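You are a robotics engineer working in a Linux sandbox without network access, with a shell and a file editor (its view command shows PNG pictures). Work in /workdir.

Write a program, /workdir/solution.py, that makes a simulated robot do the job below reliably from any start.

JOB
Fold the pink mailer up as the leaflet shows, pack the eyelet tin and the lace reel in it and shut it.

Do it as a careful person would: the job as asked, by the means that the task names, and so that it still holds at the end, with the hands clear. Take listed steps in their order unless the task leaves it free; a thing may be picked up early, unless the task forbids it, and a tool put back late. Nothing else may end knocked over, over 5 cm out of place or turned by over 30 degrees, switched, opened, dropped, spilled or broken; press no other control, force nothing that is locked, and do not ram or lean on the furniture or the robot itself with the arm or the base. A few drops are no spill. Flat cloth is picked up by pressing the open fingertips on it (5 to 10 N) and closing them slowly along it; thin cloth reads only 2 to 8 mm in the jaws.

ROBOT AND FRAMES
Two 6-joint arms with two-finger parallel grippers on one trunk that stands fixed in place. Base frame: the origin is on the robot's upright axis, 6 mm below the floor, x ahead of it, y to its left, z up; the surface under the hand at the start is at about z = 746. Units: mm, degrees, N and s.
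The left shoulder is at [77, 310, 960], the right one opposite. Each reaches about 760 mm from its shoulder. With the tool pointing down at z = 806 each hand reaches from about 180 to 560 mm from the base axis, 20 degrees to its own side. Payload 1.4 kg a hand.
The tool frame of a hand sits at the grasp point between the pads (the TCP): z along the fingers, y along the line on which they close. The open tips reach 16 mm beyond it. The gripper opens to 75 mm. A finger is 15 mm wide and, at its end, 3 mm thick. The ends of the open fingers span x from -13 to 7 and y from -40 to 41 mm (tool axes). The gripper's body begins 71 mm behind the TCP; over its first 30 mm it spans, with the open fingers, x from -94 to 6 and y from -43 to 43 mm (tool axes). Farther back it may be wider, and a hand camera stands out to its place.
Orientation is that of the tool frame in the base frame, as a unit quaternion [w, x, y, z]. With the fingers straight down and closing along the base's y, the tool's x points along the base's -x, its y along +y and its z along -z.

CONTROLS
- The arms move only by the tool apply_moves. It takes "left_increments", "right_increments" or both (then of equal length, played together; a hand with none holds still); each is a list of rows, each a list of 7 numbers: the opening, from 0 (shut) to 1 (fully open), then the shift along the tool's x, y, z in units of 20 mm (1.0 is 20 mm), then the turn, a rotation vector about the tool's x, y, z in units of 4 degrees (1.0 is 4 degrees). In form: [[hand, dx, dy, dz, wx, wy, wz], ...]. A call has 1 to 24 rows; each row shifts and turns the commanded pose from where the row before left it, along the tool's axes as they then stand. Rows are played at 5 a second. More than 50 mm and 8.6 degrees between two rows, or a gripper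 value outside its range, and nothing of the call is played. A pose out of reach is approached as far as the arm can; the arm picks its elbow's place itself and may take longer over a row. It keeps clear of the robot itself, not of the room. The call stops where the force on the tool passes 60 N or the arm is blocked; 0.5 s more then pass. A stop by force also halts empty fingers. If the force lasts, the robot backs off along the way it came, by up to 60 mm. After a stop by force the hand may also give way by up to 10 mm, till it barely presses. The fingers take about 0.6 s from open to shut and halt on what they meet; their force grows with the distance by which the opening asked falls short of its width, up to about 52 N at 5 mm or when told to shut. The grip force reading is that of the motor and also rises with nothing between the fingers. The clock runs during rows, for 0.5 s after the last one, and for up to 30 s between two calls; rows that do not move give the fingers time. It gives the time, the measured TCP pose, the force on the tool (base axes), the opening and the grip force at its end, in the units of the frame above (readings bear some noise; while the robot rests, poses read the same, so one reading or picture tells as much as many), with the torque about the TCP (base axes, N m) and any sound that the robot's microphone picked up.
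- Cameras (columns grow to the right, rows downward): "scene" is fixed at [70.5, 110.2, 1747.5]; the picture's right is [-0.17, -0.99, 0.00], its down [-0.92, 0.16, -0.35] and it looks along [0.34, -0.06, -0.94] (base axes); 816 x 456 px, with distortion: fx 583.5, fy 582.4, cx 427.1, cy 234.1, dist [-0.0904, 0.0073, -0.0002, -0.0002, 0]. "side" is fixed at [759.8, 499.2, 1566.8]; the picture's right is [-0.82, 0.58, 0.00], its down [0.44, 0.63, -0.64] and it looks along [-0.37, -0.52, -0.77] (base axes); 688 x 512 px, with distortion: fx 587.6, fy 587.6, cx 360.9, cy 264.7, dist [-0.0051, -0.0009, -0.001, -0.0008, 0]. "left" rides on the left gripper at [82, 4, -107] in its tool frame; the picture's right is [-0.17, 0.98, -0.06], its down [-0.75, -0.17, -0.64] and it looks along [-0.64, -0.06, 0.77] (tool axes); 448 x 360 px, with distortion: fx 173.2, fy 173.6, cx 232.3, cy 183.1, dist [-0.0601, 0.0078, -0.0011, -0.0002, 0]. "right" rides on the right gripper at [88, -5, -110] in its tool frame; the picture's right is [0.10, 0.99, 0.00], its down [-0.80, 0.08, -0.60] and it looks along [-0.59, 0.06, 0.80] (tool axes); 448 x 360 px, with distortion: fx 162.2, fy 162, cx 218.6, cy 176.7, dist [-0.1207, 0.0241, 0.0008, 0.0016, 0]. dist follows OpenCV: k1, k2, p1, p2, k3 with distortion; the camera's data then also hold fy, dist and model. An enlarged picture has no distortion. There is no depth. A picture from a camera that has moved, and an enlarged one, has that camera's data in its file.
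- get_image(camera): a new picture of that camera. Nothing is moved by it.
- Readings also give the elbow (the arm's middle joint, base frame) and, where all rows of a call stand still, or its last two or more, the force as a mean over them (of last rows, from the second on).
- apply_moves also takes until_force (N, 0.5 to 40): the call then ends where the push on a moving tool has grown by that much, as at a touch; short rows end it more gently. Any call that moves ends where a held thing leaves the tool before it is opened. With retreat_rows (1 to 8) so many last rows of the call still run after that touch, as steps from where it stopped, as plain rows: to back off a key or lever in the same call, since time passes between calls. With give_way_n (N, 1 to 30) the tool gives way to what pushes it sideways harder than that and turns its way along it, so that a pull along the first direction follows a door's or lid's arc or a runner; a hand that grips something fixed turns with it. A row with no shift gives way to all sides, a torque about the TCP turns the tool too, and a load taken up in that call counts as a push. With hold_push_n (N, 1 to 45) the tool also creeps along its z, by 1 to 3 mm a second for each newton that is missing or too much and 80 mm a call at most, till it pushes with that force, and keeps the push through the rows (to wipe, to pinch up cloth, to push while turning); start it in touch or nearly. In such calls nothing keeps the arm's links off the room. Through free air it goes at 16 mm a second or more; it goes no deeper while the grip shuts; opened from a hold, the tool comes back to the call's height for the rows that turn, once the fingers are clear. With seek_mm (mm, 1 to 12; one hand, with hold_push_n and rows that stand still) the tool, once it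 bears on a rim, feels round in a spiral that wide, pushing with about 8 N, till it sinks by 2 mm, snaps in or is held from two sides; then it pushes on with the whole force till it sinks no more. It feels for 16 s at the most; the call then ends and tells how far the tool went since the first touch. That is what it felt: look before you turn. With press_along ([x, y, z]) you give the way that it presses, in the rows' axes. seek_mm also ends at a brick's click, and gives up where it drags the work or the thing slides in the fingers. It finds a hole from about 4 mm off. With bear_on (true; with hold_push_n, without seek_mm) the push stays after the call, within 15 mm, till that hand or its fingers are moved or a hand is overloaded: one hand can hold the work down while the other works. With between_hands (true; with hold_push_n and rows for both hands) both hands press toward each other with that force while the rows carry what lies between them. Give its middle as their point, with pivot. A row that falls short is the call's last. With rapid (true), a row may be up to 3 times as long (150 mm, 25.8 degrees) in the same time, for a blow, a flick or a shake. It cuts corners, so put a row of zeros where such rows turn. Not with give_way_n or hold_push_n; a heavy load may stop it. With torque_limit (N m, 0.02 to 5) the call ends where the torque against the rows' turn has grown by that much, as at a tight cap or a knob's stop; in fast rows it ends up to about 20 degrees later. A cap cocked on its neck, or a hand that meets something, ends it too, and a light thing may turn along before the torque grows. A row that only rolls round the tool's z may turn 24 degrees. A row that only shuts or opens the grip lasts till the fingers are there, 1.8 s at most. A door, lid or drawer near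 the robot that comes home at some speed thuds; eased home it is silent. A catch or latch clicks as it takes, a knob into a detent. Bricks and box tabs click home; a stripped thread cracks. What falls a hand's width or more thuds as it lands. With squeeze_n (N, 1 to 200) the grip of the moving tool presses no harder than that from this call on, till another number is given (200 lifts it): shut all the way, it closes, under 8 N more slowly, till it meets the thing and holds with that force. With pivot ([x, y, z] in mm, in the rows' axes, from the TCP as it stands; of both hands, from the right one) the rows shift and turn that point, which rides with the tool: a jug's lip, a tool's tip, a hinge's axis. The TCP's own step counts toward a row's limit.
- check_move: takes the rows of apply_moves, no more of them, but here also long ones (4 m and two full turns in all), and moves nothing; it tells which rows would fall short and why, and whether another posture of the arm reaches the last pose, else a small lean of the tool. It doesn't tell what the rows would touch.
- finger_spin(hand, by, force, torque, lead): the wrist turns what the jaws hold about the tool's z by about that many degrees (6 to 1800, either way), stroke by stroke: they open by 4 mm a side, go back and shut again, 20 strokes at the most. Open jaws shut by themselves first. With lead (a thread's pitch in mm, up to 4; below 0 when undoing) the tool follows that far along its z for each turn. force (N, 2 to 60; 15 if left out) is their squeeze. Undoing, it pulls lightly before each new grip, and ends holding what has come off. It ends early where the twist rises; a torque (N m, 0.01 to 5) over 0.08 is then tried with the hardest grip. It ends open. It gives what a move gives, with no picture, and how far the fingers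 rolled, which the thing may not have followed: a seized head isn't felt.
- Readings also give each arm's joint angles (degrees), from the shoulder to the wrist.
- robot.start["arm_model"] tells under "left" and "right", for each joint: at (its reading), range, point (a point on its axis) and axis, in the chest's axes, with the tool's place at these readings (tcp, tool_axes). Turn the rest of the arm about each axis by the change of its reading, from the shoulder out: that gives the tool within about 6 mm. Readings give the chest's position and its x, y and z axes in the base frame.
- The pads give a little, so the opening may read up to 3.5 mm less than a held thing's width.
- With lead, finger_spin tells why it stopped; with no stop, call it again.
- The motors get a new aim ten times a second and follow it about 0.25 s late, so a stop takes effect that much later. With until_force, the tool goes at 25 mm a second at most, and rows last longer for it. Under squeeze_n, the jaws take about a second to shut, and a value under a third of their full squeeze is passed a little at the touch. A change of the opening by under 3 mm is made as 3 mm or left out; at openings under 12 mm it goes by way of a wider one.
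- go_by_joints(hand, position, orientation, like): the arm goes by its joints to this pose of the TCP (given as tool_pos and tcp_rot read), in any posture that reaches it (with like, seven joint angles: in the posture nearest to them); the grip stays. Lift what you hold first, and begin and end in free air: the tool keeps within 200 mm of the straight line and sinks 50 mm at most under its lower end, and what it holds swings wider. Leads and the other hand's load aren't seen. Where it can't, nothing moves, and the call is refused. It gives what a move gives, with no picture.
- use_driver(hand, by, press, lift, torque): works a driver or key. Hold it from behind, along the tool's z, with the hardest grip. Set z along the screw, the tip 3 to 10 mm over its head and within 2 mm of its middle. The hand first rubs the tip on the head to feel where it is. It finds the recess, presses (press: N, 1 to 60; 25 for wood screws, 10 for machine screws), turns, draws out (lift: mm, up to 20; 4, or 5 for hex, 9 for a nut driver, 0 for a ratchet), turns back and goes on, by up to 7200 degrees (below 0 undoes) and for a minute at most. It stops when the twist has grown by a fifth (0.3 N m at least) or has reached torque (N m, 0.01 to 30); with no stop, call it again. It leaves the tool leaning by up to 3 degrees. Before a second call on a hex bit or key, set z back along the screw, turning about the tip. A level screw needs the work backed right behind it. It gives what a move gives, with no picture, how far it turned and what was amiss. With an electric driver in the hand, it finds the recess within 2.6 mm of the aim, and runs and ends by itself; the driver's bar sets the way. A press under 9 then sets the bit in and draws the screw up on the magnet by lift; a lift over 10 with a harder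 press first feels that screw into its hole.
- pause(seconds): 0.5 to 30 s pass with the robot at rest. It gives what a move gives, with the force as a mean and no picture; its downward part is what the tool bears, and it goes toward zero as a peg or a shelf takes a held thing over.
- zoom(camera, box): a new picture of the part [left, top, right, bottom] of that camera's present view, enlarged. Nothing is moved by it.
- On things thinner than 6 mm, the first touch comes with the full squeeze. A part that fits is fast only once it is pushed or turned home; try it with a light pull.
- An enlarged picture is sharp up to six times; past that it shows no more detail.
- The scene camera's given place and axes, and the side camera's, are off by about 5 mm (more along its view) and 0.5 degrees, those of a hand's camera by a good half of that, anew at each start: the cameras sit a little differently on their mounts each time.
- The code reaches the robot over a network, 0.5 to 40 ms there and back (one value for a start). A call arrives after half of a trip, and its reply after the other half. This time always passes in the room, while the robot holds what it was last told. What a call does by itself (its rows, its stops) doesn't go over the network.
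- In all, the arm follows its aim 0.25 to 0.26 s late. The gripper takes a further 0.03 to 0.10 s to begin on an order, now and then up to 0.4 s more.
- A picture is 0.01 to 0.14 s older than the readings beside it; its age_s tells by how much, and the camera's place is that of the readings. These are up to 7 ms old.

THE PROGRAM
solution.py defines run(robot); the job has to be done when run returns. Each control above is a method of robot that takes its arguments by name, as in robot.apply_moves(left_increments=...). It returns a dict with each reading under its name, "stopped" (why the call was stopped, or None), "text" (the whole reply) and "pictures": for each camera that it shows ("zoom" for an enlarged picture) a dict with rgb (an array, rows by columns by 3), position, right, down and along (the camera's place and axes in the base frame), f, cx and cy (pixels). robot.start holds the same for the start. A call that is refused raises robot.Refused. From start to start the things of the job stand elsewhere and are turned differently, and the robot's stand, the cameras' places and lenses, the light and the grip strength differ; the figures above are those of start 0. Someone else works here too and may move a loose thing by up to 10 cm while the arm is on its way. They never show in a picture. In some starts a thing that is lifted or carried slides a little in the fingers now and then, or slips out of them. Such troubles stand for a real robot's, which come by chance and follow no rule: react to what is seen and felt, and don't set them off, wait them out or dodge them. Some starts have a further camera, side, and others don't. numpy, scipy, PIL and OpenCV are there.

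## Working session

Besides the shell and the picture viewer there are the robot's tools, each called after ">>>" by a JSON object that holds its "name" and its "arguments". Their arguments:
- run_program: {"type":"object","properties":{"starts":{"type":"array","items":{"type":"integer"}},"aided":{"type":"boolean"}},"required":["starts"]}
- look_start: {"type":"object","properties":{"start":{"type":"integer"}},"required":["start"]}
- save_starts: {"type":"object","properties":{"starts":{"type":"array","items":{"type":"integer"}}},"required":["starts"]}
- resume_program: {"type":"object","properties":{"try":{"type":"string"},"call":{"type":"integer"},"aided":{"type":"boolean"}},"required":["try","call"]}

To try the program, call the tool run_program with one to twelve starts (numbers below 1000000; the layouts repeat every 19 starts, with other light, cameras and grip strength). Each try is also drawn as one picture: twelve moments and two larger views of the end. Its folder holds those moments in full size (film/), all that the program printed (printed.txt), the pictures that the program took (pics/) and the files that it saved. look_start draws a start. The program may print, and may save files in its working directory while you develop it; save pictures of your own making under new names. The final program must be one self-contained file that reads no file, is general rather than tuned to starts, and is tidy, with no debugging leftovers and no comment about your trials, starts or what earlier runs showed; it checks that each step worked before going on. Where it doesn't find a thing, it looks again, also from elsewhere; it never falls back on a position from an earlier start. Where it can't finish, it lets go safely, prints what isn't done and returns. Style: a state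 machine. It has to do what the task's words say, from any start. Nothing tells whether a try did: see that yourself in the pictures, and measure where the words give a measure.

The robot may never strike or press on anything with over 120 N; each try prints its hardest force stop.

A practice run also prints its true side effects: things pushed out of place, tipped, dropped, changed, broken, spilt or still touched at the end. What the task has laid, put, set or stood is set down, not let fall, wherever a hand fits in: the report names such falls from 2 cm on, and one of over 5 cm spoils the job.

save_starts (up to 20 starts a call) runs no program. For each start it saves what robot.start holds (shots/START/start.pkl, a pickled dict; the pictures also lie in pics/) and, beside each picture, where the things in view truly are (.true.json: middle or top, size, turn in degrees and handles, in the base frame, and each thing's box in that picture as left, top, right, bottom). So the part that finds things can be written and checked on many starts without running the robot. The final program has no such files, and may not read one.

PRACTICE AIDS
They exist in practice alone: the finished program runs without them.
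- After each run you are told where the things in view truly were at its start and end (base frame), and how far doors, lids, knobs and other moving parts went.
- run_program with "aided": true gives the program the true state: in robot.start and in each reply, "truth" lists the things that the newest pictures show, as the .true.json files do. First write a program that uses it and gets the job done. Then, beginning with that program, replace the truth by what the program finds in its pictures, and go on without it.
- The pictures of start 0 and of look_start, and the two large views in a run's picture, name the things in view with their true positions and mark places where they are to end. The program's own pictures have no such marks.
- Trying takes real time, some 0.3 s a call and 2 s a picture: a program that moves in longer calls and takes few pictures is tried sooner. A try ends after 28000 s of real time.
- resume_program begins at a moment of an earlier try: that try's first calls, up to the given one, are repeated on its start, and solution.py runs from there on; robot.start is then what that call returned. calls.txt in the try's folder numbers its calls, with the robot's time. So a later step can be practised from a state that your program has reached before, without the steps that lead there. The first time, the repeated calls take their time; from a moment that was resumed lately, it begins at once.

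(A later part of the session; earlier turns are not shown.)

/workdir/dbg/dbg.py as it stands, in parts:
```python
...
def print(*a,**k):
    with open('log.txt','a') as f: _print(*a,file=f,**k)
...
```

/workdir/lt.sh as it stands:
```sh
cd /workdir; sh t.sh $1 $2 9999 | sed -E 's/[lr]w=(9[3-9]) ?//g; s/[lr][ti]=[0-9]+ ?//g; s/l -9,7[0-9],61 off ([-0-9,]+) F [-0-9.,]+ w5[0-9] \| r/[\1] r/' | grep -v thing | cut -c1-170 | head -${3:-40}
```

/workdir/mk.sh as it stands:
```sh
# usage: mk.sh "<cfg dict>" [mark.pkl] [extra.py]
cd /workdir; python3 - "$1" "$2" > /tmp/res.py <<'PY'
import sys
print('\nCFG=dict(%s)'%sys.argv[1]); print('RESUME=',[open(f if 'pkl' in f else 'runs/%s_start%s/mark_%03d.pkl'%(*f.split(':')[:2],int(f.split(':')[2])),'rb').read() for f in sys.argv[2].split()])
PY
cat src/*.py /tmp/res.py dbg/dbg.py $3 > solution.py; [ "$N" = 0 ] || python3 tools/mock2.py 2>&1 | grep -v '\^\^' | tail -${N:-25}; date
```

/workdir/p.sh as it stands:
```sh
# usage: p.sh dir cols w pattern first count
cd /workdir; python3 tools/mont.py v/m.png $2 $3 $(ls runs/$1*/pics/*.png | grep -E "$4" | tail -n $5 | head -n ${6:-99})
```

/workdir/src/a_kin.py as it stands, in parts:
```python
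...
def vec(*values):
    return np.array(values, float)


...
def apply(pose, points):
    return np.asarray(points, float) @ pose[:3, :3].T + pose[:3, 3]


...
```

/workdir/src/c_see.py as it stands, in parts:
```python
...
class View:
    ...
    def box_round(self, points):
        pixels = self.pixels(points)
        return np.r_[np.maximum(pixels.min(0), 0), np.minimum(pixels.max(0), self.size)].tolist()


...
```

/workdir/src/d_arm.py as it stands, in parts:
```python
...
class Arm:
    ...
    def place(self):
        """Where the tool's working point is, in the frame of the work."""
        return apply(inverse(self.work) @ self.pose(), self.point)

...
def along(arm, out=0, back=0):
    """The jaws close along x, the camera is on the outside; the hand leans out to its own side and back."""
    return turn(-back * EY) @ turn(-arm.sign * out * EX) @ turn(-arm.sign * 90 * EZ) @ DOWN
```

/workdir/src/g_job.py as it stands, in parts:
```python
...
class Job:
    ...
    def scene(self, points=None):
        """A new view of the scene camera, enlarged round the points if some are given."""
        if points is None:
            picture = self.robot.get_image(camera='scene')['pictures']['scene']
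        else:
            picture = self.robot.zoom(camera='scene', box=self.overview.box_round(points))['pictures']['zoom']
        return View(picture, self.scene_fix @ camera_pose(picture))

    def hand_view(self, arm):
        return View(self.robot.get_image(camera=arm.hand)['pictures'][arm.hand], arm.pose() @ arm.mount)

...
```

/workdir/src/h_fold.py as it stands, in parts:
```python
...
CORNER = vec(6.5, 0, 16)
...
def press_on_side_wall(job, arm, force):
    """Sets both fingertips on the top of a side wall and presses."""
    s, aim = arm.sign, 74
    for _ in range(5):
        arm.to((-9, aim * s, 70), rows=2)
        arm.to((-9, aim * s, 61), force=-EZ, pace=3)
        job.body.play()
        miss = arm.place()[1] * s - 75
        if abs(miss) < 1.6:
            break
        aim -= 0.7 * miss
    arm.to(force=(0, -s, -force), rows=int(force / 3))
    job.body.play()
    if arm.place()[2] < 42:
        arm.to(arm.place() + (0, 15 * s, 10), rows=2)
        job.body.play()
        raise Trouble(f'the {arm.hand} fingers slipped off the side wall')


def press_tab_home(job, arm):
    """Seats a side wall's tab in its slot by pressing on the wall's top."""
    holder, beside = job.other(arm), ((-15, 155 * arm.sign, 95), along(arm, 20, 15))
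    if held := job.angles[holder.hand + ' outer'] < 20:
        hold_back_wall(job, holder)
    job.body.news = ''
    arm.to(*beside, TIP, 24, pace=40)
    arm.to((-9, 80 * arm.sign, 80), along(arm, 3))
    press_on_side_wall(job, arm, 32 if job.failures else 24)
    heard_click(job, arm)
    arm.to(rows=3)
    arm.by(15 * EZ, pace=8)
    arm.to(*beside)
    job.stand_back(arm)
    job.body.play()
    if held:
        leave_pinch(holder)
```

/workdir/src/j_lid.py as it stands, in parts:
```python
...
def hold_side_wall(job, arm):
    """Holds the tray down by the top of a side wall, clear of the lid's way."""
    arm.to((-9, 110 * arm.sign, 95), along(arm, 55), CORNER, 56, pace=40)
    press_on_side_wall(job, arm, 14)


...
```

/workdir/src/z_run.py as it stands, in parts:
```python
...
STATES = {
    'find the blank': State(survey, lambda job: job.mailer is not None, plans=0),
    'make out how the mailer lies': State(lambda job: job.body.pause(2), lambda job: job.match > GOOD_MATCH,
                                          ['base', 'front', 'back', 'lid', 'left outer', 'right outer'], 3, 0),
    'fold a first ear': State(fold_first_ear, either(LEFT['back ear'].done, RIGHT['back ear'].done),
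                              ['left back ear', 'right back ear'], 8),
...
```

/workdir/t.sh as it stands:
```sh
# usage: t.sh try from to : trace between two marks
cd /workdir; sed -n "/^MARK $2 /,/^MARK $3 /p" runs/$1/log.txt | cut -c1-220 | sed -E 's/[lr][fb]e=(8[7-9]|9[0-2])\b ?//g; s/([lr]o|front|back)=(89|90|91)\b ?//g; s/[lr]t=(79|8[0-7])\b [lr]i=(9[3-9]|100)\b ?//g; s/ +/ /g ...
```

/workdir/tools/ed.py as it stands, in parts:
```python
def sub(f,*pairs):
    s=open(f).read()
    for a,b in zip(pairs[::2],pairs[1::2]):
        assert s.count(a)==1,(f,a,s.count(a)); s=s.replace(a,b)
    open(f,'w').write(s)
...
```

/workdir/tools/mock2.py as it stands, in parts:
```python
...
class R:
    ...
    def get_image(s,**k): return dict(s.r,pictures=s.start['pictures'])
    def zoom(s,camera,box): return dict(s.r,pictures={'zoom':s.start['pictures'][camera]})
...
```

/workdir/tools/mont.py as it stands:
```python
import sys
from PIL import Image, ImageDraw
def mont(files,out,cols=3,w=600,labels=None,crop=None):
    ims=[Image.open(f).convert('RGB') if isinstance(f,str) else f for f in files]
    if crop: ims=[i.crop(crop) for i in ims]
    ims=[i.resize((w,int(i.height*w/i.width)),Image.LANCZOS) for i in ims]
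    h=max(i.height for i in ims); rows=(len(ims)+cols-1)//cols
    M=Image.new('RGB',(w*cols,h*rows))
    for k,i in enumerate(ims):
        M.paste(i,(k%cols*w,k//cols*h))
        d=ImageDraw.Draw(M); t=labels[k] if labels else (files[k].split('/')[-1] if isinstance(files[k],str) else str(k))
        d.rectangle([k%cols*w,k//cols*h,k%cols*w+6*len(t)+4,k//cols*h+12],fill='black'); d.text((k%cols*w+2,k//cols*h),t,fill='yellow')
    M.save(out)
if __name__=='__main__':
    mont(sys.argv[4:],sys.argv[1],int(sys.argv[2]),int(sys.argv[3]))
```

>>> {"name": "resume_program", "arguments": {"try": "093_start3", "call": 410, "aided": true}}

```text
start 3: the program ran to its end; ended at 954 s after 75 calls; force stops 0; side effects: none; picture: runs/095_start3/film.png
truly, at the start (base frame, mm): pink mailer middle [363.0, -92.0, 744.0], turned -91.0 degrees; eyelet tin middle [591.0, 98.0, 752.0], turned -33.0 degrees; pink mailer inside top [367.0, -92.0, 746.0], turned -91.0 degrees; lace reel middle [594.0, -360.0, 751.0], turned -3.0 degrees; yellow baby t-shirt middle [322.0, -553.0, 764.0], its own corners (two of the hem, then the upper outer ends) [[243.0, -614.0, 745.0], [295.0, -612.0, 765.0], [392.0, -653.0, 746.0], [309.0, -454.0, 744.0]], the middle of its top edge [398.0, -603.0, 751.0], 26% lying open; board rest middle [461.0, 431.0, 748.0], turned -13.0 degrees; spacer strip middle [488.0, 361.0, 753.0], turned -15.0 degrees; spacer strip middle [500.0, 408.0, 752.0], turned -15.0 degrees; spacer strip middle [494.0, 311.0, 751.0], turned -31.0 degrees; spacer strip middle [529.0, 481.0, 751.0], turned -8.0 degrees; spacer strip middle [525.0, 503.0, 752.0], turned -15.0 degrees; book page middle [438.0, 186.0, 757.0], turned -97.0 degrees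; board rest middle [479.0, 181.0, 748.0], turned -97.0 degrees; pink mailer right inner wall middle [360.0, -268.0, 744.0], turned to -0.0 degrees (shut 90.0, open 0.0); book page middle [520.0, 176.0, 757.0], turned -97.0 degrees; book page middle [590.0, 580.0, 756.0], turned -119.0 degrees
truly, at the end (base frame, mm): pink mailer middle [380.0, -41.0, 744.0], turned -93.0 degrees; eyelet tin middle [389.0, -9.0, 755.0], turned -11.0 degrees; pink mailer inside top [384.0, -41.0, 746.0], turned -93.0 degrees; lace reel middle [386.0, -74.0, 754.0], turned -11.0 degrees; book page middle [438.0, 186.0, 757.0], turned -97.0 degrees; board rest middle [479.0, 181.0, 748.0], turned -97.0 degrees; book page middle [520.0, 176.0, 757.0], turned -97.0 degrees; pink mailer right wall top middle [376.0, -116.0, 806.0], turned to 86.7 degrees (shut 90.0, open 0.0); pink mailer left wall top middle [385.0, 34.0, 805.0], turned to 94.7 degrees (shut 90.0, open 0.0); spacer strip middle [494.0, 311.0, 751.0], turned -31.0 degrees; pink mailer right back ear middle [403.0, -117.0, 773.0], turned to 89.8 degrees (shut 90.0, open 0.0); pink mailer right outer wall middle [376.0, -119.0, 775.0], turned to 89.6 degrees (shut 90.0, open 0.0); pink mailer left outer wall middle [385.0, 38.0, 775.0], turned to 89.6 degrees (shut 90.0, open 0.0); pink mailer left back ear middle [412.0, 33.0, 773.0], turned to 89.4 degrees (shut 90.0, open 0.0); pink mailer right inner wall middle [376.0, -112.0, 776.0], turned to 92.6 degrees (shut 90.0, open 0.0); pink mailer right lid wing middle [376.0, -105.0, 786.0], turned to 97.1 degrees (shut 90.0, open 0.0)
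truly, parts that move: pink mailer right inner wall turns from 90 (shut) to 0 (open) degrees: -0 at the start, -0 to 110 on the way, 92.6 at the end; pink mailer right wall top turns from 90 (shut) to 0 (open) degrees: -0 at the start, -0 to 98.2 on the way, 86.7 at the end; pink mailer right front ear turns from 90 (shut) to 0 (open) degrees: -0 at the start, -19.9 to 172 on the way, 90 at the end; pink mailer right outer wall turns from 90 (shut) to 0 (open) degrees: -0 at the start, -0 to 90.7 on the way, 89.6 at the end; pink mailer right back ear turns from 90 (shut) to 0 (open) degrees: 0 at the start, 0 to 172 on the way, 89.8 at the end; pink mailer left inner wall turns from 90 (shut) to 0 (open) degrees: -0 at the start, -0 to 109.2 on the way, 84.6 at the end; pink mailer left wall top turns from 90 (shut) to 0 (open) degrees: -0 at the start, -0 to 96.4 on the way, 94.7 at the end; pink mailer left outer wall turns from 90 (shut) to 0 (open) degrees: -0 at the start, -0 to 91.2 on the way, 89.6 at the end
```

```bash
cd /workdir; sh lt.sh 094_start9 464; sh lt.sh 095_start3 410; sh p.sh 094 3 400 "zoom|left" 14 9
```

```text
MARK 464 shut the lid t=944
press_on l -9,74,61 off 2,2,2 F 0,0,-1 w56 | == 467 [ 1 -0 0.] -1 flap=49 
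press_on l -9,74,61 off 1,-1,-1 F -0,-1,-14 w55 | == 470 [ 1 -0 0.] -1 flap=49 
tuck_fla r 28,12,193 off -0,1,2 F 0,0,0 w39 | == 473 [ 1 -0 0.] -1 flap=49 
lead [1,1,-2] r -7,12,163 off 17,-3,-3 F 0.5,0,-3.3 w41 | == 476 [ 1 -0 0.] -1 lid=3 flap=82 
lead [1,1,-1] r -22,12,150 off 23,-3,4 F -0.1,-0,-3.2 w45 | == 479 [ 1 -0 0.] -1 lid=4 flap=91 
lead [2,1,-1] r -28,12,142 off 23,-2,7 F -1.4,-0,-3.6 w49 | == 482 [ 1 -0 0.] -1 lid=4 flap=95 
lead [2,0,-1] r -33,12,134 off 25,-2,6 F -2.6,-0,-4.3 w52 | == 485 [ 1 -0 0.] -1 lid=4 flap=104 
lead [2,-0,-1] r -38,12,126 off 25,-1,5 F -3.8,-0,-5 w57 | == 488 [ 1 -0 0.] -1 lid=4 flap=99 
lead [2,-1,-1] r -38,12,123 off 24,-2,6 F -5.4,-0,-5.4 w57 | == 491 [ 1 -0 0.] -1 lid=4 flap=99 
lead [2,-1,-1] r -38,12,123 off 23,-2,6 F -7,-0,-5.8 w57 | == 494 [ 1 -0 0.] -1 lid=4 flap=99 
lead [2,-1,-1] r -38,12,123 off 22,-1,5 F -8.4,-0,-6.2 w57 | == 497 [ 1 -0 0.] -1 lid=4 flap=98 
shut the lid: the card does not give way to the right finger
TROUBLE 55.4 57.3 [('tuck_flap', 'lead(job, arm, [straddle(arm, *step) for step in bend], [lid_axes(lid)'), ('lead', "raise Trouble(f'the card does not give way to the {a
let_go r 17,-38,241 off -2,1,-2 F 0,0,0 w74 | == 500 [ 1 -0 0.] -1 flap=56 
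let_go l -7,135,164 off 1,3,-1 F 0,0,0 w74 | == 503 [3 1 0.] -3 flap=55 
 see 508 (416,-29,-4) lid=2 flap=59
MARK 508 end t=974
MARK 410 shut the lid t=902
press_on l -9,74,61 off -2,5,-0 F 0,0,-1 w57 | == 413 [-1 0 0.] 1 lid=2 flap=50 
press_on l -9,71,61 off 0,3,2 F 0,0,-1 w57 | == 416 [-1 0 0.] 1 lid=2 flap=50 
press_on l -9,71,61 off 1,3,-3 F -0,-1,-14 w57 | == 419 [-1 0 1.] 0 flap=50 
tuck_fla r 29,12,195 off -0,-1,3 F 0,0,0 w40 | == 422 [-1 0 1.] 0 flap=50 
lead [1,3,-3] r -6,12,164 off 17,-3,-1 F 0.5,0,-3.3 w39 | == 425 [-1 0 1.] 0 lid=3 flap=77 
lead [1,3,-3] r -21,12,151 off 6,-3,-1 F -0.1,-0,-3.3 w45 | == 428 [-1 0 1.] 0 lid=14 flap=79 lw=106 
lead [1,2,-3] r -38,12,126 off 4,-4,-1 F 0.3,0,-3.3 w57 | == 431 [-1 0 1.] 0 lid=28 flap=88 lw=111 
lead [1,3,-3] r -35,12,118 off -1,-3,1 F 0.1,0,-3.2 w60 | == 434 [-1 0 1.] 0 lid=27 flap=95 lw=110 
lead [1,2,-3] r -31,12,114 off -3,-3,-0 F 0.2,0,-3.3 w60 | == 437 [-1 0 1.] 0 lid=28 flap=102 lw=111 
lead [1,2,-3] r -26,12,110 off -2,-2,0 F 0.5,0,-3.3 w59 | == 440 [-1 0 1.] 0 lid=25 flap=110 lw=110 
lead [1,2,-3] r -21,12,107 off -2,-2,2 F 0.6,0,-3.3 w54 | == 443 [-1 0 1.] 0 lid=24 flap=116 lw=110 
lead [1,3,-3] r -19,12,106 off -4,-1,5 F 0.8,0,-3.5 w48 | == 447 [-2 0 0.] 0 lid=30 flap=116 lw=107 
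lead [1,3,-3] r -19,12,106 off -3,-0,1 F 1.1,0,-3.8 w55 | == 450 [-2 0 0.] 0 lid=29 flap=115 lw=107 
lead [1,3,-3] r -19,12,106 off -4,-1,1 F 1.4,0,-3.9 w55 | == 453 [-2 0 0.] 0 lid=30 flap=115 lw=107 
lead [1,2,-4] r -27,12,96 off 1,0,7 F 2.2,0,-3.7 w46 | == 457 [-2 0 0.] -1 lid=37 flap=116 lw=110 
lead [1,2,-4] r -31,12,87 off 2,0,6 F 2.6,0,-3.9 w46 | == 460 [-2 0 0.] -1 lid=44 flap=116 lw=113 
lead [3,4,-3] r -33,12,79 off 3,1,8 F 3,0,-4 w46 | == 464 [-0 -1 0.] -2 lid=47 flap=116 lw=114 
lead [3,3,-3] r -34,12,75 off 3,1,6 F 3.3,0,-4.4 w47 | == 467 [-0 -1 0.] -2 lid=52 flap=116 lw=114 
lead [3,4,-3] r -35,12,66 off 5,1,5 F 3.7,0,-4.4 w47 | == 470 [-0 -1 0.] -2 back=87 lid=61 flap=116 lw=114 
lead [3,4,-3] r -35,12,62 off 5,1,5 F 3.8,0,-4.6 w46 | == 473 [-0 -1 0.] -2 back=86 lid=64 flap=116 lw=115 
shut_lid [4,2,-3] r 3,12,63 off 24,-1,8 F 0,0,-10.5 w74 | == 476 [-0 -1 0.] -2 lid=58 flap=106 lw=123 
shut_lid l -9,101,86 off -3,1,-3 F 0,0,0 w57 | == 479 [-3 -2 0.] -2 lid=83 flap=96 
 see 485 (382,-36,-3) lid=86 flap=89 TRUE 
MARK 485 end t=954
```

View /workdir/v/m.png

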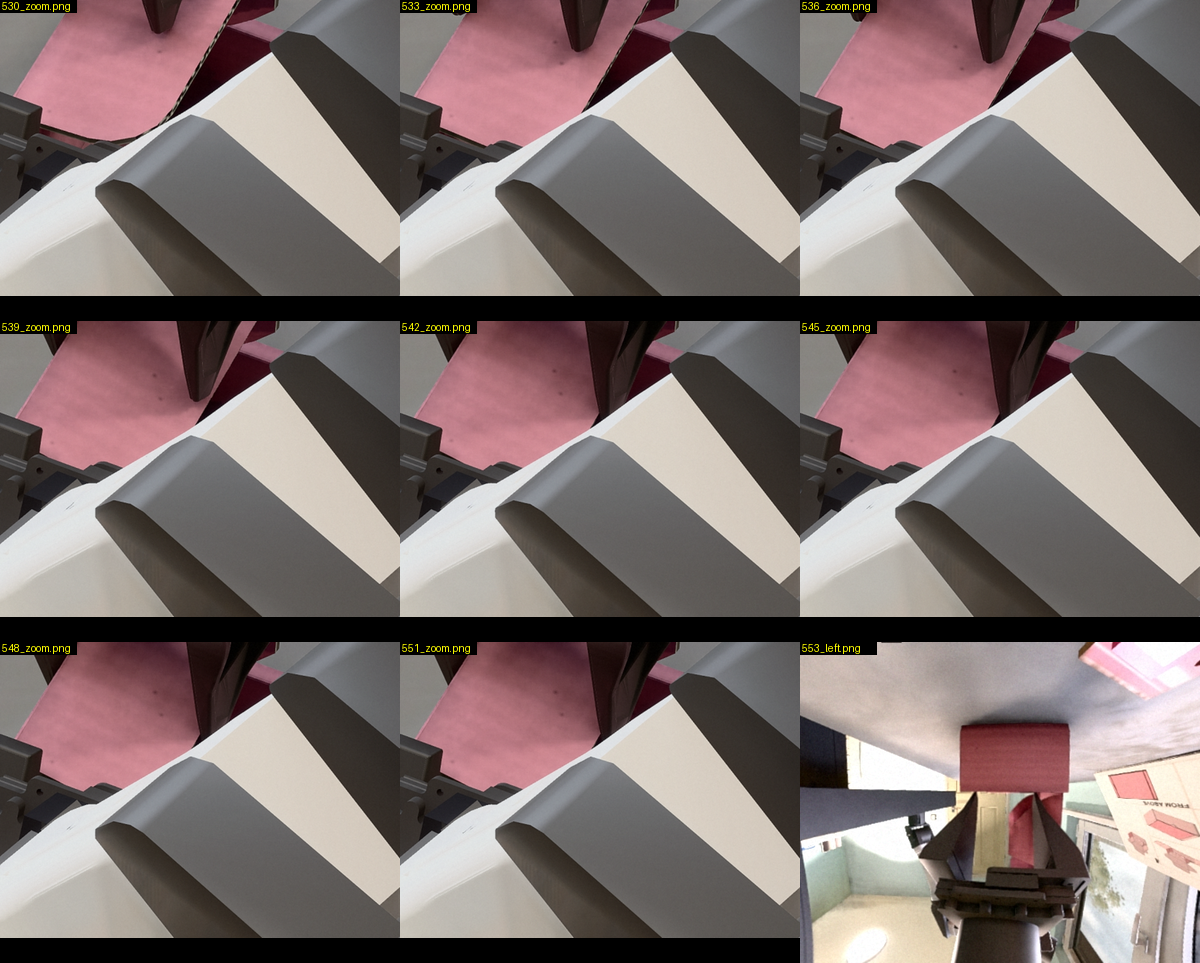

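```bash
cd /workdir && cat > x/hs.py <<'E'
def preparations(*a): return ()
def probe(job):
    hold_side_wall(job,job.left)
    print('tip',job.left.place())
    job.scene(apply(job.mailer,vec((-55,50,62),(55,100,62),(-55,100,62),(55,50,62))))
    job.robot.get_image(camera='right')
    v=job.hand_view(job.right); job.robot.zoom(camera='right',box=v.box_round(apply(job.mailer,vec((-55,50,40),(55,100,90),(-55,100,90),(55,50,40)))))
    raise Stop
STATES['shut the lid']=STATES['shut the lid']._replace(act=probe)
E
N=0 sh mk.sh "" "093:9:464 093:3:410" x/hs.py
```

```text
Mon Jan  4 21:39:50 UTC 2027
```

>>> {"name": "resume_program", "arguments": {"try": "093_start9", "call": 464, "aided": true}}

```text
start 9: the program ran to its end; ended at 952 s after 7 calls; force stops 0; side effects: mailer left roll is still touched; picture: runs/096_start9/film.png
truly, at the start (base frame, mm): pink mailer middle [330.0, -178.0, 737.0], turned -107.0 degrees; eyelet tin middle [513.0, -26.0, 744.0], turned 96.0 degrees; pink mailer inside top [334.0, -179.0, 739.0], turned -107.0 degrees; lace reel middle [499.0, -405.0, 745.0], turned -115.0 degrees; board rest middle [364.0, 350.0, 741.0], turned -30.0 degrees; spacer strip middle [400.0, 349.0, 746.0], turned -11.0 degrees; spacer strip middle [409.0, 410.0, 747.0], turned 0.0 degrees; spacer strip middle [402.0, 312.0, 744.0], turned -24.0 degrees; spacer strip middle [418.0, 438.0, 747.0], turned -11.0 degrees; spacer strip middle [427.0, 482.0, 738.0], turned -11.0 degrees; book page middle [415.0, 206.0, 749.0], turned -120.0 degrees; pink mailer right outer wall middle [298.0, -282.0, 737.0], turned to -0.0 degrees (shut 90.0, open 0.0); pink mailer right wall top middle [288.0, -315.0, 737.0], turned to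 -0.0 degrees (shut 90.0, open 0.0); pink mailer right front ear middle [227.0, -247.0, 737.0], turned to -0.0 degrees (shut 90.0, open 0.0); pink mailer right inner wall middle [278.0, -346.0, 737.0], turned to -0.0 degrees (shut 90.0, open 0.0); pink mailer right back ear middle [376.0, -293.0, 737.0], turned to 0.0 degrees (shut 90.0, open 0.0)
truly, at the end (base frame, mm): pink mailer middle [412.0, -29.0, 737.0], turned -92.0 degrees; eyelet tin middle [408.0, -62.0, 747.0], turned -2.0 degrees; pink mailer inside top [416.0, -29.0, 739.0], turned -92.0 degrees; lace reel middle [408.0, -1.0, 748.0], turned -107.0 degrees; pink mailer left wall top middle [415.0, 46.0, 798.0], turned to 94.9 degrees (shut 90.0, open 0.0); pink mailer left outer wall middle [415.0, 50.0, 768.0], turned to 89.6 degrees (shut 90.0, open 0.0); pink mailer left inner wall middle [415.0, 43.0, 768.0], turned to 84.4 degrees (shut 90.0, open 0.0); pink mailer left lid wing middle [442.0, 34.0, 845.0], turned to 97.7 degrees (shut 90.0, open 0.0); pink mailer left front ear middle [387.0, 47.0, 766.0], turned to 89.7 degrees (shut 90.0, open 0.0); pink mailer left back ear middle [443.0, 45.0, 766.0], turned to 89.7 degrees (shut 90.0, open 0.0); pink mailer front wall middle [363.0, -27.0, 767.0], turned to 89.5 degrees (shut 90.0, open 0.0); pink mailer lid middle [461.0, -31.0, 846.0], turned to 1.0 degrees (shut 90.0, open 0.0); pink mailer back wall middle [461.0, -31.0, 768.0], turned to 89.5 degrees (shut 90.0, open 0.0); pink mailer tuck flap middle [440.0, -30.0, 910.0], turned to 49.3 degrees (shut 90.0, open 0.0); book page middle [490.0, 163.0, 749.0], turned -120.0 degrees; pink mailer right lid wing middle [437.0, -94.0, 845.0], turned to 97.7 degrees (shut 90.0, open 0.0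)
truly, parts that move: pink mailer right outer wall turns from 90 (shut) to 0 (open) degrees: -0 at the start, -0 to 89.6 on the way, 89.6 at the end; pink mailer right wall top turns from 90 (shut) to 0 (open) degrees: -0 at the start, -0 to 80.5 on the way, 80.5 at the end; pink mailer right front ear turns from 90 (shut) to 0 (open) degrees: -0 at the start, -0 to -0 on the way, -0 at the end; pink mailer right inner wall turns from 90 (shut) to 0 (open) degrees: -0 at the start, -0 to -0 on the way, -0 at the end; pink mailer right back ear turns from 90 (shut) to 0 (open) degrees: 0 at the start, 0 to 0 on the way, 0 at the end; pink mailer right lid wing turns from 90 (shut) to 0 (open) degrees: 97.7 at the start, 97.7 to 97.7 on the way, 97.7 at the end; pink mailer left lid wing turns from 90 (shut) to 0 (open) degrees: 97.8 at the start, 97.7 to 97.8 on the way, 97.7 at the end; pink mailer left wall top turns from 90 (shut) to 0 (open) degrees: 94.8 at the start, 94.8 to 94.9 on the way, 94.9 at the end
```

>>> {"name": "resume_program", "arguments": {"try": "093_start3", "call": 410, "aided": true}}

```text
start 3: the program ran to its end; ended at 909 s after 7 calls; force stops 0; side effects: mailer left roll is still touched; mailer left dust is still touched; picture: runs/097_start3/film.png
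truly, at the start (base frame, mm): pink mailer middle [363.0, -92.0, 744.0], turned -91.0 degrees; eyelet tin middle [591.0, 98.0, 752.0], turned -33.0 degrees; pink mailer inside top [367.0, -92.0, 746.0], turned -91.0 degrees; lace reel middle [594.0, -360.0, 751.0], turned -3.0 degrees; yellow baby t-shirt middle [322.0, -553.0, 764.0], its own corners (two of the hem, then the upper outer ends) [[243.0, -614.0, 745.0], [295.0, -612.0, 765.0], [392.0, -653.0, 746.0], [309.0, -454.0, 744.0]], the middle of its top edge [398.0, -603.0, 751.0], 26% lying open; board rest middle [461.0, 431.0, 748.0], turned -13.0 degrees; spacer strip middle [488.0, 361.0, 753.0], turned -15.0 degrees; spacer strip middle [500.0, 408.0, 752.0], turned -15.0 degrees; spacer strip middle [494.0, 311.0, 751.0], turned -31.0 degrees; spacer strip middle [529.0, 481.0, 751.0], turned -8.0 degrees; spacer strip middle [525.0, 503.0, 752.0], turned -15.0 degrees; book page middle [438.0, 186.0, 757.0], turned -97.0 degrees; board rest middle [479.0, 181.0, 748.0], turned -97.0 degrees; pink mailer right inner wall middle [360.0, -268.0, 744.0], turned to -0.0 degrees (shut 90.0, open 0.0); book page middle [520.0, 176.0, 757.0], turned -97.0 degrees; book page middle [590.0, 580.0, 756.0], turned -119.0 degrees
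truly, at the end (base frame, mm): pink mailer middle [383.0, -38.0, 745.0], turned -91.0 degrees; eyelet tin middle [389.0, -6.0, 755.0], turned -8.0 degrees; pink mailer inside top [387.0, -38.0, 746.0], turned -91.0 degrees; lace reel middle [390.0, -71.0, 754.0], turned -9.0 degrees; pink mailer left wall top middle [384.0, 37.0, 805.0], turned to 95.0 degrees (shut 90.0, open 0.0); pink mailer left outer wall middle [384.0, 41.0, 775.0], turned to 89.9 degrees (shut 90.0, open 0.0); pink mailer left inner wall middle [384.0, 33.0, 775.0], turned to 84.3 degrees (shut 90.0, open 0.0); pink mailer left lid wing middle [412.0, 26.0, 853.0], turned to 97.9 degrees (shut 90.0, open 0.0); pink mailer left front ear middle [356.0, 38.0, 774.0], turned to 89.8 degrees (shut 90.0, open 0.0); pink mailer left back ear middle [412.0, 37.0, 774.0], turned to 89.7 degrees (shut 90.0, open 0.0); pink mailer front wall middle [333.0, -37.0, 775.0], turned to 89.5 degrees (shut 90.0, open 0.0); pink mailer lid middle [433.0, -38.0, 853.0], turned to -0.2 degrees (shut 90.0, open 0.0); pink mailer back wall middle [432.0, -38.0, 775.0], turned to 89.4 degrees (shut 90.0, open 0.0); pink mailer tuck flap middle [413.0, -38.0, 918.0], turned to 49.8 degrees (shut 90.0, open 0.0); pink mailer right lid wing middle [410.0, -102.0, 853.0], turned to 97.1 degrees (shut 90.0, open 0.0); pink mailer right wall top middle [382.0, -113.0, 806.0], turned to 86.7 degrees (shut 90.0, open 0.0)
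truly, parts that move: pink mailer right inner wall turns from 90 (shut) to 0 (open) degrees: -0 at the start, -0 to 92.6 on the way, 92.6 at the end; pink mailer right lid wing turns from 90 (shut) to 0 (open) degrees: 97.2 at the start, 97.1 to 97.2 on the way, 97.1 at the end; pink mailer left lid wing turns from 90 (shut) to 0 (open) degrees: 96.8 at the start, 96.8 to 97.9 on the way, 97.9 at the end; pink mailer right wall top turns from 90 (shut) to 0 (open) degrees: 86.7 at the start, 86.7 to 86.7 on the way, 86.7 at the end; pink mailer left wall top turns from 90 (shut) to 0 (open) degrees: 83.4 at the start, 83.4 to 95 on the way, 95 at the end; pink mailer right outer wall turns from 90 (shut) to 0 (open) degrees: 89.6 at the start, 89.6 to 89.6 on the way, 89.6 at the end; pink mailer left outer wall turns from 90 (shut) to 0 (open) degrees: 89.6 at the start, 89.6 to 90.2 on the way, 89.9 at the end; pink mailer left inner wall turns from 90 (shut) to 0 (open) degrees: 95.9 at the start, 84.3 to 95.9 on the way, 84.3 at the end
```

```bash
cd /workdir && grep -h tip runs/09[67]*/log.txt; python3 tools/mont.py v/m.png 2 520 $(ls runs/096*/pics/*zoom.png | tail -2) $(ls runs/097*/pics/*zoom.png | tail -2)
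```

```text
tip [-7.8 73.3 59.7]
tip [-7.2 73.2 58.6]
```

View /workdir/v/m.png

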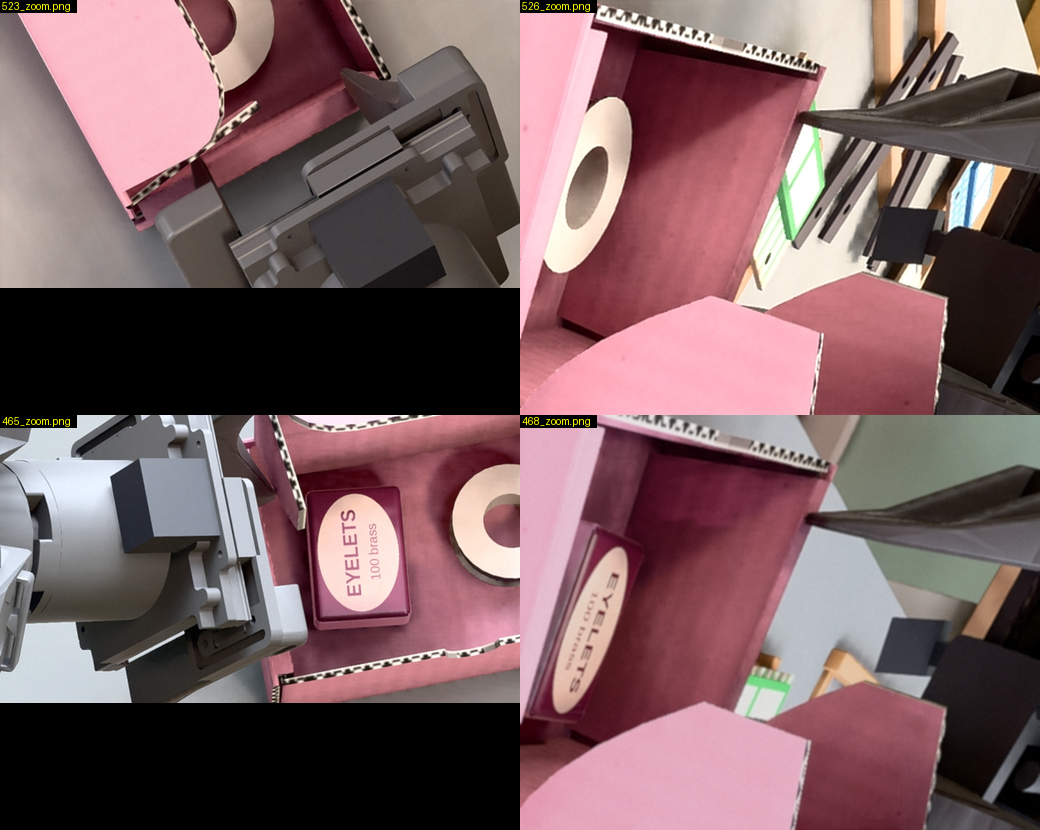

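```bash
cd /workdir; python3 - <<'E'
exec(open('tools/ed.py').read())
sub('src/j_lid.py',"along(arm, 55), CORNER, 56","along(arm, 70), CORNER, 54")
s=open('src/h_fold.py').read().replace('(-9, aim * s','(-11, aim * s').replace('(-9, 80 * arm.sign','(-11, 80 * arm.sign'); open('src/h_fold.py','w').write(s)
sub('src/j_lid.py',"(-9, 110 * arm.sign, 95)","(-11, 110 * arm.sign, 95)")
E
N=0 sh mk.sh "trace=['shut'],once=['shut'],cams=('other','side'),zoom=(75,(0,0,90))" "093:9:464 093:3:410" x/noprep.py; Q=1 python3 tools/mock2.py runs/093_start9/mark_464.pkl;  Q=1 python3 tools/mock2.py runs/093_start3/mark_410.pkl; sed -i 's/l -9,7/l -11,7/' lt.sh
```

```text
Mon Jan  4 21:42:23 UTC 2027
  warn tuck_flap:2033 hold_side_wall:1983 press_on_side_wall:1530 {'l clutter': -26}
end
mock time 38
end
mock time 38
```

>>> {"name": "resume_program", "arguments": {"try": "093_start9", "call": 464, "aided": true}}

```text
start 9: the program ran to its end; ended at 990 s after 75 calls; force stops 0; side effects: none; picture: runs/098_start9/film.png
truly, at the start (base frame, mm): pink mailer middle [330.0, -178.0, 737.0], turned -107.0 degrees; eyelet tin middle [513.0, -26.0, 744.0], turned 96.0 degrees; pink mailer inside top [334.0, -179.0, 739.0], turned -107.0 degrees; lace reel middle [499.0, -405.0, 745.0], turned -115.0 degrees; board rest middle [364.0, 350.0, 741.0], turned -30.0 degrees; spacer strip middle [400.0, 349.0, 746.0], turned -11.0 degrees; spacer strip middle [409.0, 410.0, 747.0], turned 0.0 degrees; spacer strip middle [402.0, 312.0, 744.0], turned -24.0 degrees; spacer strip middle [418.0, 438.0, 747.0], turned -11.0 degrees; spacer strip middle [427.0, 482.0, 738.0], turned -11.0 degrees; book page middle [415.0, 206.0, 749.0], turned -120.0 degrees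; pink mailer right outer wall middle [298.0, -282.0, 737.0], turned to -0.0 degrees (shut 90.0, open 0.0); pink mailer right wall top middle [288.0, -315.0, 737.0], turned to -0.0 degrees (shut 90.0, open 0.0); pink mailer right front ear middle [227.0, -247.0, 737.0], turned to -0.0 degrees (shut 90.0, open 0.0); pink mailer right inner wall middle [278.0, -346.0, 737.0], turned to -0.0 degrees (shut 90.0, open 0.0); pink mailer right back ear middle [376.0, -293.0, 737.0], turned to 0.0 degrees (shut 90.0, open 0.0)
truly, at the end (base frame, mm): pink mailer middle [412.0, -29.0, 737.0], turned -92.0 degrees; eyelet tin middle [408.0, -62.0, 747.0], turned -2.0 degrees; pink mailer inside top [416.0, -29.0, 739.0], turned -92.0 degrees; lace reel middle [409.0, -1.0, 748.0], turned -107.0 degrees; book page middle [415.0, 206.0, 749.0], turned -120.0 degrees; board rest middle [453.0, 184.0, 741.0], turned -120.0 degrees; book page middle [490.0, 163.0, 749.0], turned -120.0 degrees; spacer strip middle [402.0, 312.0, 744.0], turned -24.0 degrees; pink mailer right wall top middle [409.0, -104.0, 799.0], turned to 80.5 degrees (shut 90.0, open 0.0); pink mailer left wall top middle [415.0, 46.0, 798.0], turned to 94.9 degrees (shut 90.0, open 0.0); thumb nut middle [539.0, 267.0, 741.0], turned 104.0 degrees; spacer strip middle [400.0, 349.0, 746.0], turned -11.0 degrees; pink mailer right outer wall middle [409.0, -107.0, 768.0], turned to 89.6 degrees (shut 90.0, open 0.0); pink mailer left outer wall middle [415.0, 50.0, 768.0], turned to 89.6 degrees (shut 90.0, open 0.0); pink mailer right inner wall middle [410.0, -100.0, 770.0], turned to 98.7 degrees (shut 90.0, open 0.0); pink mailer left inner wall middle [415.0, 43.0, 768.0], turned to 84.4 degrees (shut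 90.0, open 0.0)
truly, parts that move: pink mailer right outer wall turns from 90 (shut) to 0 (open) degrees: -0 at the start, -0 to 89.6 on the way, 89.6 at the end; pink mailer right wall top turns from 90 (shut) to 0 (open) degrees: -0 at the start, -0 to 80.5 on the way, 80.5 at the end; pink mailer right front ear turns from 90 (shut) to 0 (open) degrees: -0 at the start, -0 to 89.4 on the way, 89.4 at the end; pink mailer right inner wall turns from 90 (shut) to 0 (open) degrees: -0 at the start, -0 to 98.7 on the way, 98.7 at the end; pink mailer right back ear turns from 90 (shut) to 0 (open) degrees: 0 at the start, 0 to 0 on the way, 0 at the end; pink mailer right lid wing turns from 90 (shut) to 0 (open) degrees: 97.7 at the start, 97.6 to 97.7 on the way, 97.6 at the end; pink mailer left lid wing turns from 90 (shut) to 0 (open) degrees: 97.8 at the start, 97.6 to 97.9 on the way, 97.6 at the end; pink mailer left wall top turns from 90 (shut) to 0 (open) degrees: 94.8 at the start, 94.8 to 95 on the way, 94.9 at the end
```

>>> {"name": "resume_program", "arguments": {"try": "093_start3", "call": 410, "aided": true}}

```text
start 3: the program ran to its end; ended at 950 s after 75 calls; force stops 0; side effects: none; picture: runs/099_start3/film.png
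truly, at the start (base frame, mm): pink mailer middle [363.0, -92.0, 744.0], turned -91.0 degrees; eyelet tin middle [591.0, 98.0, 752.0], turned -33.0 degrees; pink mailer inside top [367.0, -92.0, 746.0], turned -91.0 degrees; lace reel middle [594.0, -360.0, 751.0], turned -3.0 degrees; yellow baby t-shirt middle [322.0, -553.0, 764.0], its own corners (two of the hem, then the upper outer ends) [[243.0, -614.0, 745.0], [295.0, -612.0, 765.0], [392.0, -653.0, 746.0], [309.0, -454.0, 744.0]], the middle of its top edge [398.0, -603.0, 751.0], 26% lying open; board rest middle [461.0, 431.0, 748.0], turned -13.0 degrees; spacer strip middle [488.0, 361.0, 753.0], turned -15.0 degrees; spacer strip middle [500.0, 408.0, 752.0], turned -15.0 degrees; spacer strip middle [494.0, 311.0, 751.0], turned -31.0 degrees; spacer strip middle [529.0, 481.0, 751.0], turned -8.0 degrees; spacer strip middle [525.0, 503.0, 752.0], turned -15.0 degrees; book page middle [438.0, 186.0, 757.0], turned -97.0 degrees; board rest middle [479.0, 181.0, 748.0], turned -97.0 degrees; pink mailer right inner wall middle [360.0, -268.0, 744.0], turned to -0.0 degrees (shut 90.0, open 0.0); book page middle [520.0, 176.0, 757.0], turned -97.0 degrees; book page middle [590.0, 580.0, 756.0], turned -119.0 degrees
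truly, at the end (base frame, mm): pink mailer middle [379.0, -39.0, 744.0], turned -94.0 degrees; eyelet tin middle [387.0, -8.0, 755.0], turned -11.0 degrees; book page middle [438.0, 186.0, 757.0], turned -97.0 degrees; board rest middle [479.0, 181.0, 748.0], turned -97.0 degrees; book page middle [520.0, 176.0, 757.0], turned -97.0 degrees; pink mailer left wall top middle [383.0, 36.0, 805.0], turned to 94.7 degrees (shut 90.0, open 0.0); spacer strip middle [494.0, 311.0, 751.0], turned -31.0 degrees; pink mailer right wall top middle [374.0, -114.0, 806.0], turned to 86.7 degrees (shut 90.0, open 0.0); pink mailer left outer wall middle [384.0, 39.0, 775.0], turned to 89.6 degrees (shut 90.0, open 0.0); pink mailer right outer wall middle [374.0, -118.0, 775.0], turned to 89.6 degrees (shut 90.0, open 0.0); pink mailer left inner wall middle [383.0, 32.0, 775.0], turned to 84.6 degrees (shut 90.0, open 0.0); pink mailer left lid wing middle [384.0, 28.0, 781.0], turned to 89.0 degrees (shut 90.0, open 0.0); pink mailer right inner wall middle [374.0, -111.0, 776.0], turned to 92.6 degrees (shut 90.0, open 0.0); pink mailer left front ear middle [355.0, 37.0, 774.0], turned to 89.4 degrees (shut 90.0, open 0.0); pink mailer right lid wing middle [376.0, -104.0, 781.0], turned to 96.0 degrees (shut 90.0, open 0.0); pink mailer right front ear middle [346.0, -112.0, 774.0], turned to 89.9 degrees (shut 90.0, open 0.0)
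truly, parts that move: pink mailer right inner wall turns from 90 (shut) to 0 (open) degrees: -0 at the start, -0 to 92.6 on the way, 92.6 at the end; pink mailer right lid wing turns from 90 (shut) to 0 (open) degrees: 97.2 at the start, 96 to 97.2 on the way, 96 at the end; pink mailer left lid wing turns from 90 (shut) to 0 (open) degrees: 96.8 at the start, 89 to 97.9 on the way, 89 at the end; pink mailer right wall top turns from 90 (shut) to 0 (open) degrees: 86.7 at the start, 86.7 to 86.7 on the way, 86.7 at the end; pink mailer left wall top turns from 90 (shut) to 0 (open) degrees: 83.4 at the start, 83.4 to 95.2 on the way, 94.7 at the end; pink mailer right outer wall turns from 90 (shut) to 0 (open) degrees: 89.6 at the start, 89.6 to 89.6 on the way, 89.6 at the end; pink mailer left outer wall turns from 90 (shut) to 0 (open) degrees: 89.6 at the start, 89.5 to 89.6 on the way, 89.6 at the end; pink mailer left inner wall turns from 90 (shut) to 0 (open) degrees: 95.9 at the start, 84.1 to 95.9 on the way, 84.6 at the end
```

```bash
cd /workdir && sh lt.sh 098_start9 464; sh lt.sh 099_start3 410
```

```text
MARK 464 shut the lid t=944
press_on l -11,74,61 off 3,3,2 F 0,0,-1 w56 | == 467 [ 1 -0 0.] -1 flap=49 
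press_on l -11,74,61 off 2,1,-1 F -0,-1,-14 w56 | == 470 [ 1 -0 0.] -1 flap=49 
tuck_fla r 28,12,193 off -3,0,2 F 0,0,0 w39 | == 473 [ 1 -0 0.] -1 flap=49 
lead [1,1,-1] r -7,12,163 off 3,-3,-4 F 0.5,0,-3.3 w39 | == 476 [ 1 -0 0.] -1 lid=9 flap=74 
lead [2,1,-1] r -28,12,142 off 7,-3,-0 F 1,0,-2.9 w49 | == 479 [ 1 -0 0.] -1 lid=19 flap=83 
lead [1,1,-2] r -38,12,123 off 3,-4,-0 F 1.1,0,-2.7 w57 | == 482 [ 1 -0 0.] -1 lid=27 flap=91 
lead [1,1,-2] r -33,12,116 off -0,-2,0 F 1,0,-2.7 w60 | == 485 [ 1 -0 0.] -1 lid=27 flap=100 
lead [1,0,-2] r -26,12,110 off -2,-2,0 F 1.1,0,-2.7 w57 | == 488 [ 1 -0 0.] -1 lid=28 flap=108 
lead [1,0,-1] r -21,12,107 off -2,-2,1 F 1.3,0,-2.8 w54 | == 491 [ 1 -0 0.] -1 lid=27 flap=115 
lead [1,0,-1] r -19,12,106 off -4,-2,1 F 1.5,0,-2.8 w54 | == 494 [ 1 -0 0.] -1 lid=27 flap=116 
lead [1,1,-2] r -19,12,106 off -3,-2,1 F 1.9,0,-2.9 w54 | == 497 [ 1 -0 0.] -1 lid=27 flap=116 
lead [1,-0,-1] r -19,12,106 off -3,-2,1 F 2.2,0,-3 w54 | == 500 [ 1 -0 0.] -1 lid=27 flap=116 
lead [0,-0,-2] r -27,12,96 off 2,-0,8 F 2.2,0,-3.7 w45 | == 503 [ 1 -0 0.] -1 lid=34 flap=116 
lead [0,-0,-2] r -29,12,92 off 2,-0,8 F 2.3,0,-4.1 w45 | == 506 [ 1 -0 0.] -1 lid=37 flap=116 
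lead [1,1,-2] r -31,12,87 off 2,-1,8 F 2.4,0,-4.6 w45 | == 509 [ 1 -0 0.] -1 lid=40 flap=116 
lead [0,0,-2] r -32,12,83 off 2,-2,8 F 2.6,0,-5 w45 | == 512 [ 1 -0 0.] -1 lid=44 flap=116 
lead [0,0,-2] r -33,12,79 off 1,-2,8 F 2.8,0,-5.4 w45 | == 515 [ 1 -0 0.] -1 lid=47 flap=116 
lead [-0,0,-2] r -34,12,75 off 2,-2,7 F 3,0,-5.8 w45 | == 518 [ 1 -0 0.] -1 lid=51 flap=116 
lead [-1,-0,-2] r -34,12,70 off 2,-2,7 F 3.2,0,-6.1 w45 | == 521 [ 1 -0 0.] -1 lid=55 flap=116 
lead [-2,0,-1] r -35,12,66 off 1,-2,5 F 3.3,0,-6.4 w45 | == 524 [ 1 -0 0.] -1 back=88 lid=61 flap=116 
lead [-2,0,-1] r -35,12,62 off 1,-3,4 F 3.4,0,-6.6 w45 | == 527 [ 1 -0 0.] -1 back=88 lid=65 flap=116 
shut_lid [-2,-0,-1] r 3,12,63 off 1,-4,-5 F 0,0,-10.5 w75 | == 530 [ 1 -0 0.] -1 lid=92 flap=88 
shut_lid l -11,104,86 off 2,1,1 F 0,0,0 w56 | == 533 [ 1 -0 0.] -1 lid=92 flap=88 
 see 539 (414,-30,-2) lid=92 flap=88
MARK 539 end t=990
MARK 410 shut the lid t=902
press_on l -11,74,61 off -3,5,-1 F 0,0,-1 w53 | == 413 [-1 0 0.] 1 lid=2 flap=50 
press_on l -11,71,61 off -0,3,1 F 0,0,-1 w53 | == 416 [-1 0 0.] 1 lid=2 flap=50 
press_on l -11,71,61 off -0,2,-3 F -0,-1,-14 w53 | == 419 [-1 0 1.] 1 lid=2 flap=50 
tuck_fla r 29,12,195 off -0,-1,3 F 0,0,0 w40 | == 422 [-1 0 1.] 1 lid=2 flap=50 
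lead [0,2,-3] r -6,12,164 off 7,-4,-2 F 0.5,0,-3.3 w40 | == 425 [-1 0 1.] 1 lid=9 flap=67 
lead [-0,2,-4] r -28,12,143 off 10,-4,1 F 0.7,0,-3.1 w49 | == 428 [-1 0 0.] 1 lid=19 flap=82 
lead [-0,2,-4] r -38,12,126 off 3,-3,-0 F 0.5,0,-3.1 w57 | == 431 [-1 0 0.] 1 lid=26 flap=90 
lead [-0,2,-3] r -35,12,118 off -1,-3,1 F 0.3,0,-3.1 w60 | == 434 [-1 0 0.] 1 lid=27 flap=96 
lead [-0,2,-3] r -29,12,112 off -3,-2,-0 F 0.4,0,-3.1 w60 | == 437 [-1 0 0.] 1 lid=28 flap=104 
lead [-0,2,-3] r -24,12,109 off -2,-2,-0 F 0.6,0,-3.1 w56 | == 440 [-1 0 0.] 1 lid=27 flap=115 
lead [-1,2,-4] r -19,12,106 off -4,-2,2 F 0.7,0,-3.1 w53 | == 443 [-1 0 0.] 1 lid=26 flap=117 
lead [-1,2,-3] r -27,12,96 off 18,-1,2 F 2.2,0,-3.7 w44 | == 446 [-1 0 1.] 0 lid=17 flap=134 
lead [-0,3,-4] r -27,12,96 off 17,-0,2 F 0.9,0,-3.9 w44 | == 449 [-1 0 1.] 0 lid=17 flap=134 
lead [1,3,-3] r -27,12,96 off 16,-1,2 F -0.3,-0,-4 w45 | == 452 [-1 0 1.] 0 lid=17 flap=134 
lead [1,3,-3] r -29,12,92 off 16,-1,3 F -1.1,-0,-4.2 w45 | == 455 [-1 0 1.] 0 lid=20 flap=134 
lead [1,3,-3] r -31,12,87 off 15,-1,4 F -1.9,-0,-4.6 w45 | == 458 [-1 0 0.] 0 lid=23 flap=134 
lead [1,2,-3] r -32,12,83 off 14,-1,5 F -2.6,-0,-5 w45 | == 461 [-1 0 0.] 0 lid=26 flap=134 
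lead [2,3,-3] r -33,12,79 off 13,-1,6 F -3.2,-0,-5.5 w45 | == 464 [-2 -1 0.] 0 lid=29 flap=134 
lead [2,3,-3] r -34,12,75 off 10,-1,6 F -3.6,-0,-6.1 w45 | == 467 [-2 -1 1.] 0 lid=34 flap=134 
lead [2,2,-3] r -34,12,70 off 1,-3,1 F -3.9,-0,-6.8 w45 | == 470 [-4 -1 0.] -2 lid=51 flap=130 
lead [2,3,-3] r -35,12,62 off -5,-5,-4 F -3.1,-0,-7.2 w45 | == 473 [-5 -2 0.] -3 lid=70 flap=126 
shut_lid [0,2,-3] r 3,12,63 off 5,-6,4 F 0,0,-10.5 w75 | == 476 [-5 -2 0.] -3 lid=79 flap=98 lw=89 
shut_lid l -11,101,86 off -2,5,-1 F 0,0,0 w53 | == 479 [-5 -1 0.] -3 lid=92 flap=88 lw=89 
 see 485 (381,-35,-4) lid=92 flap=83 TRUE lw=89
MARK 485 end t=950
```

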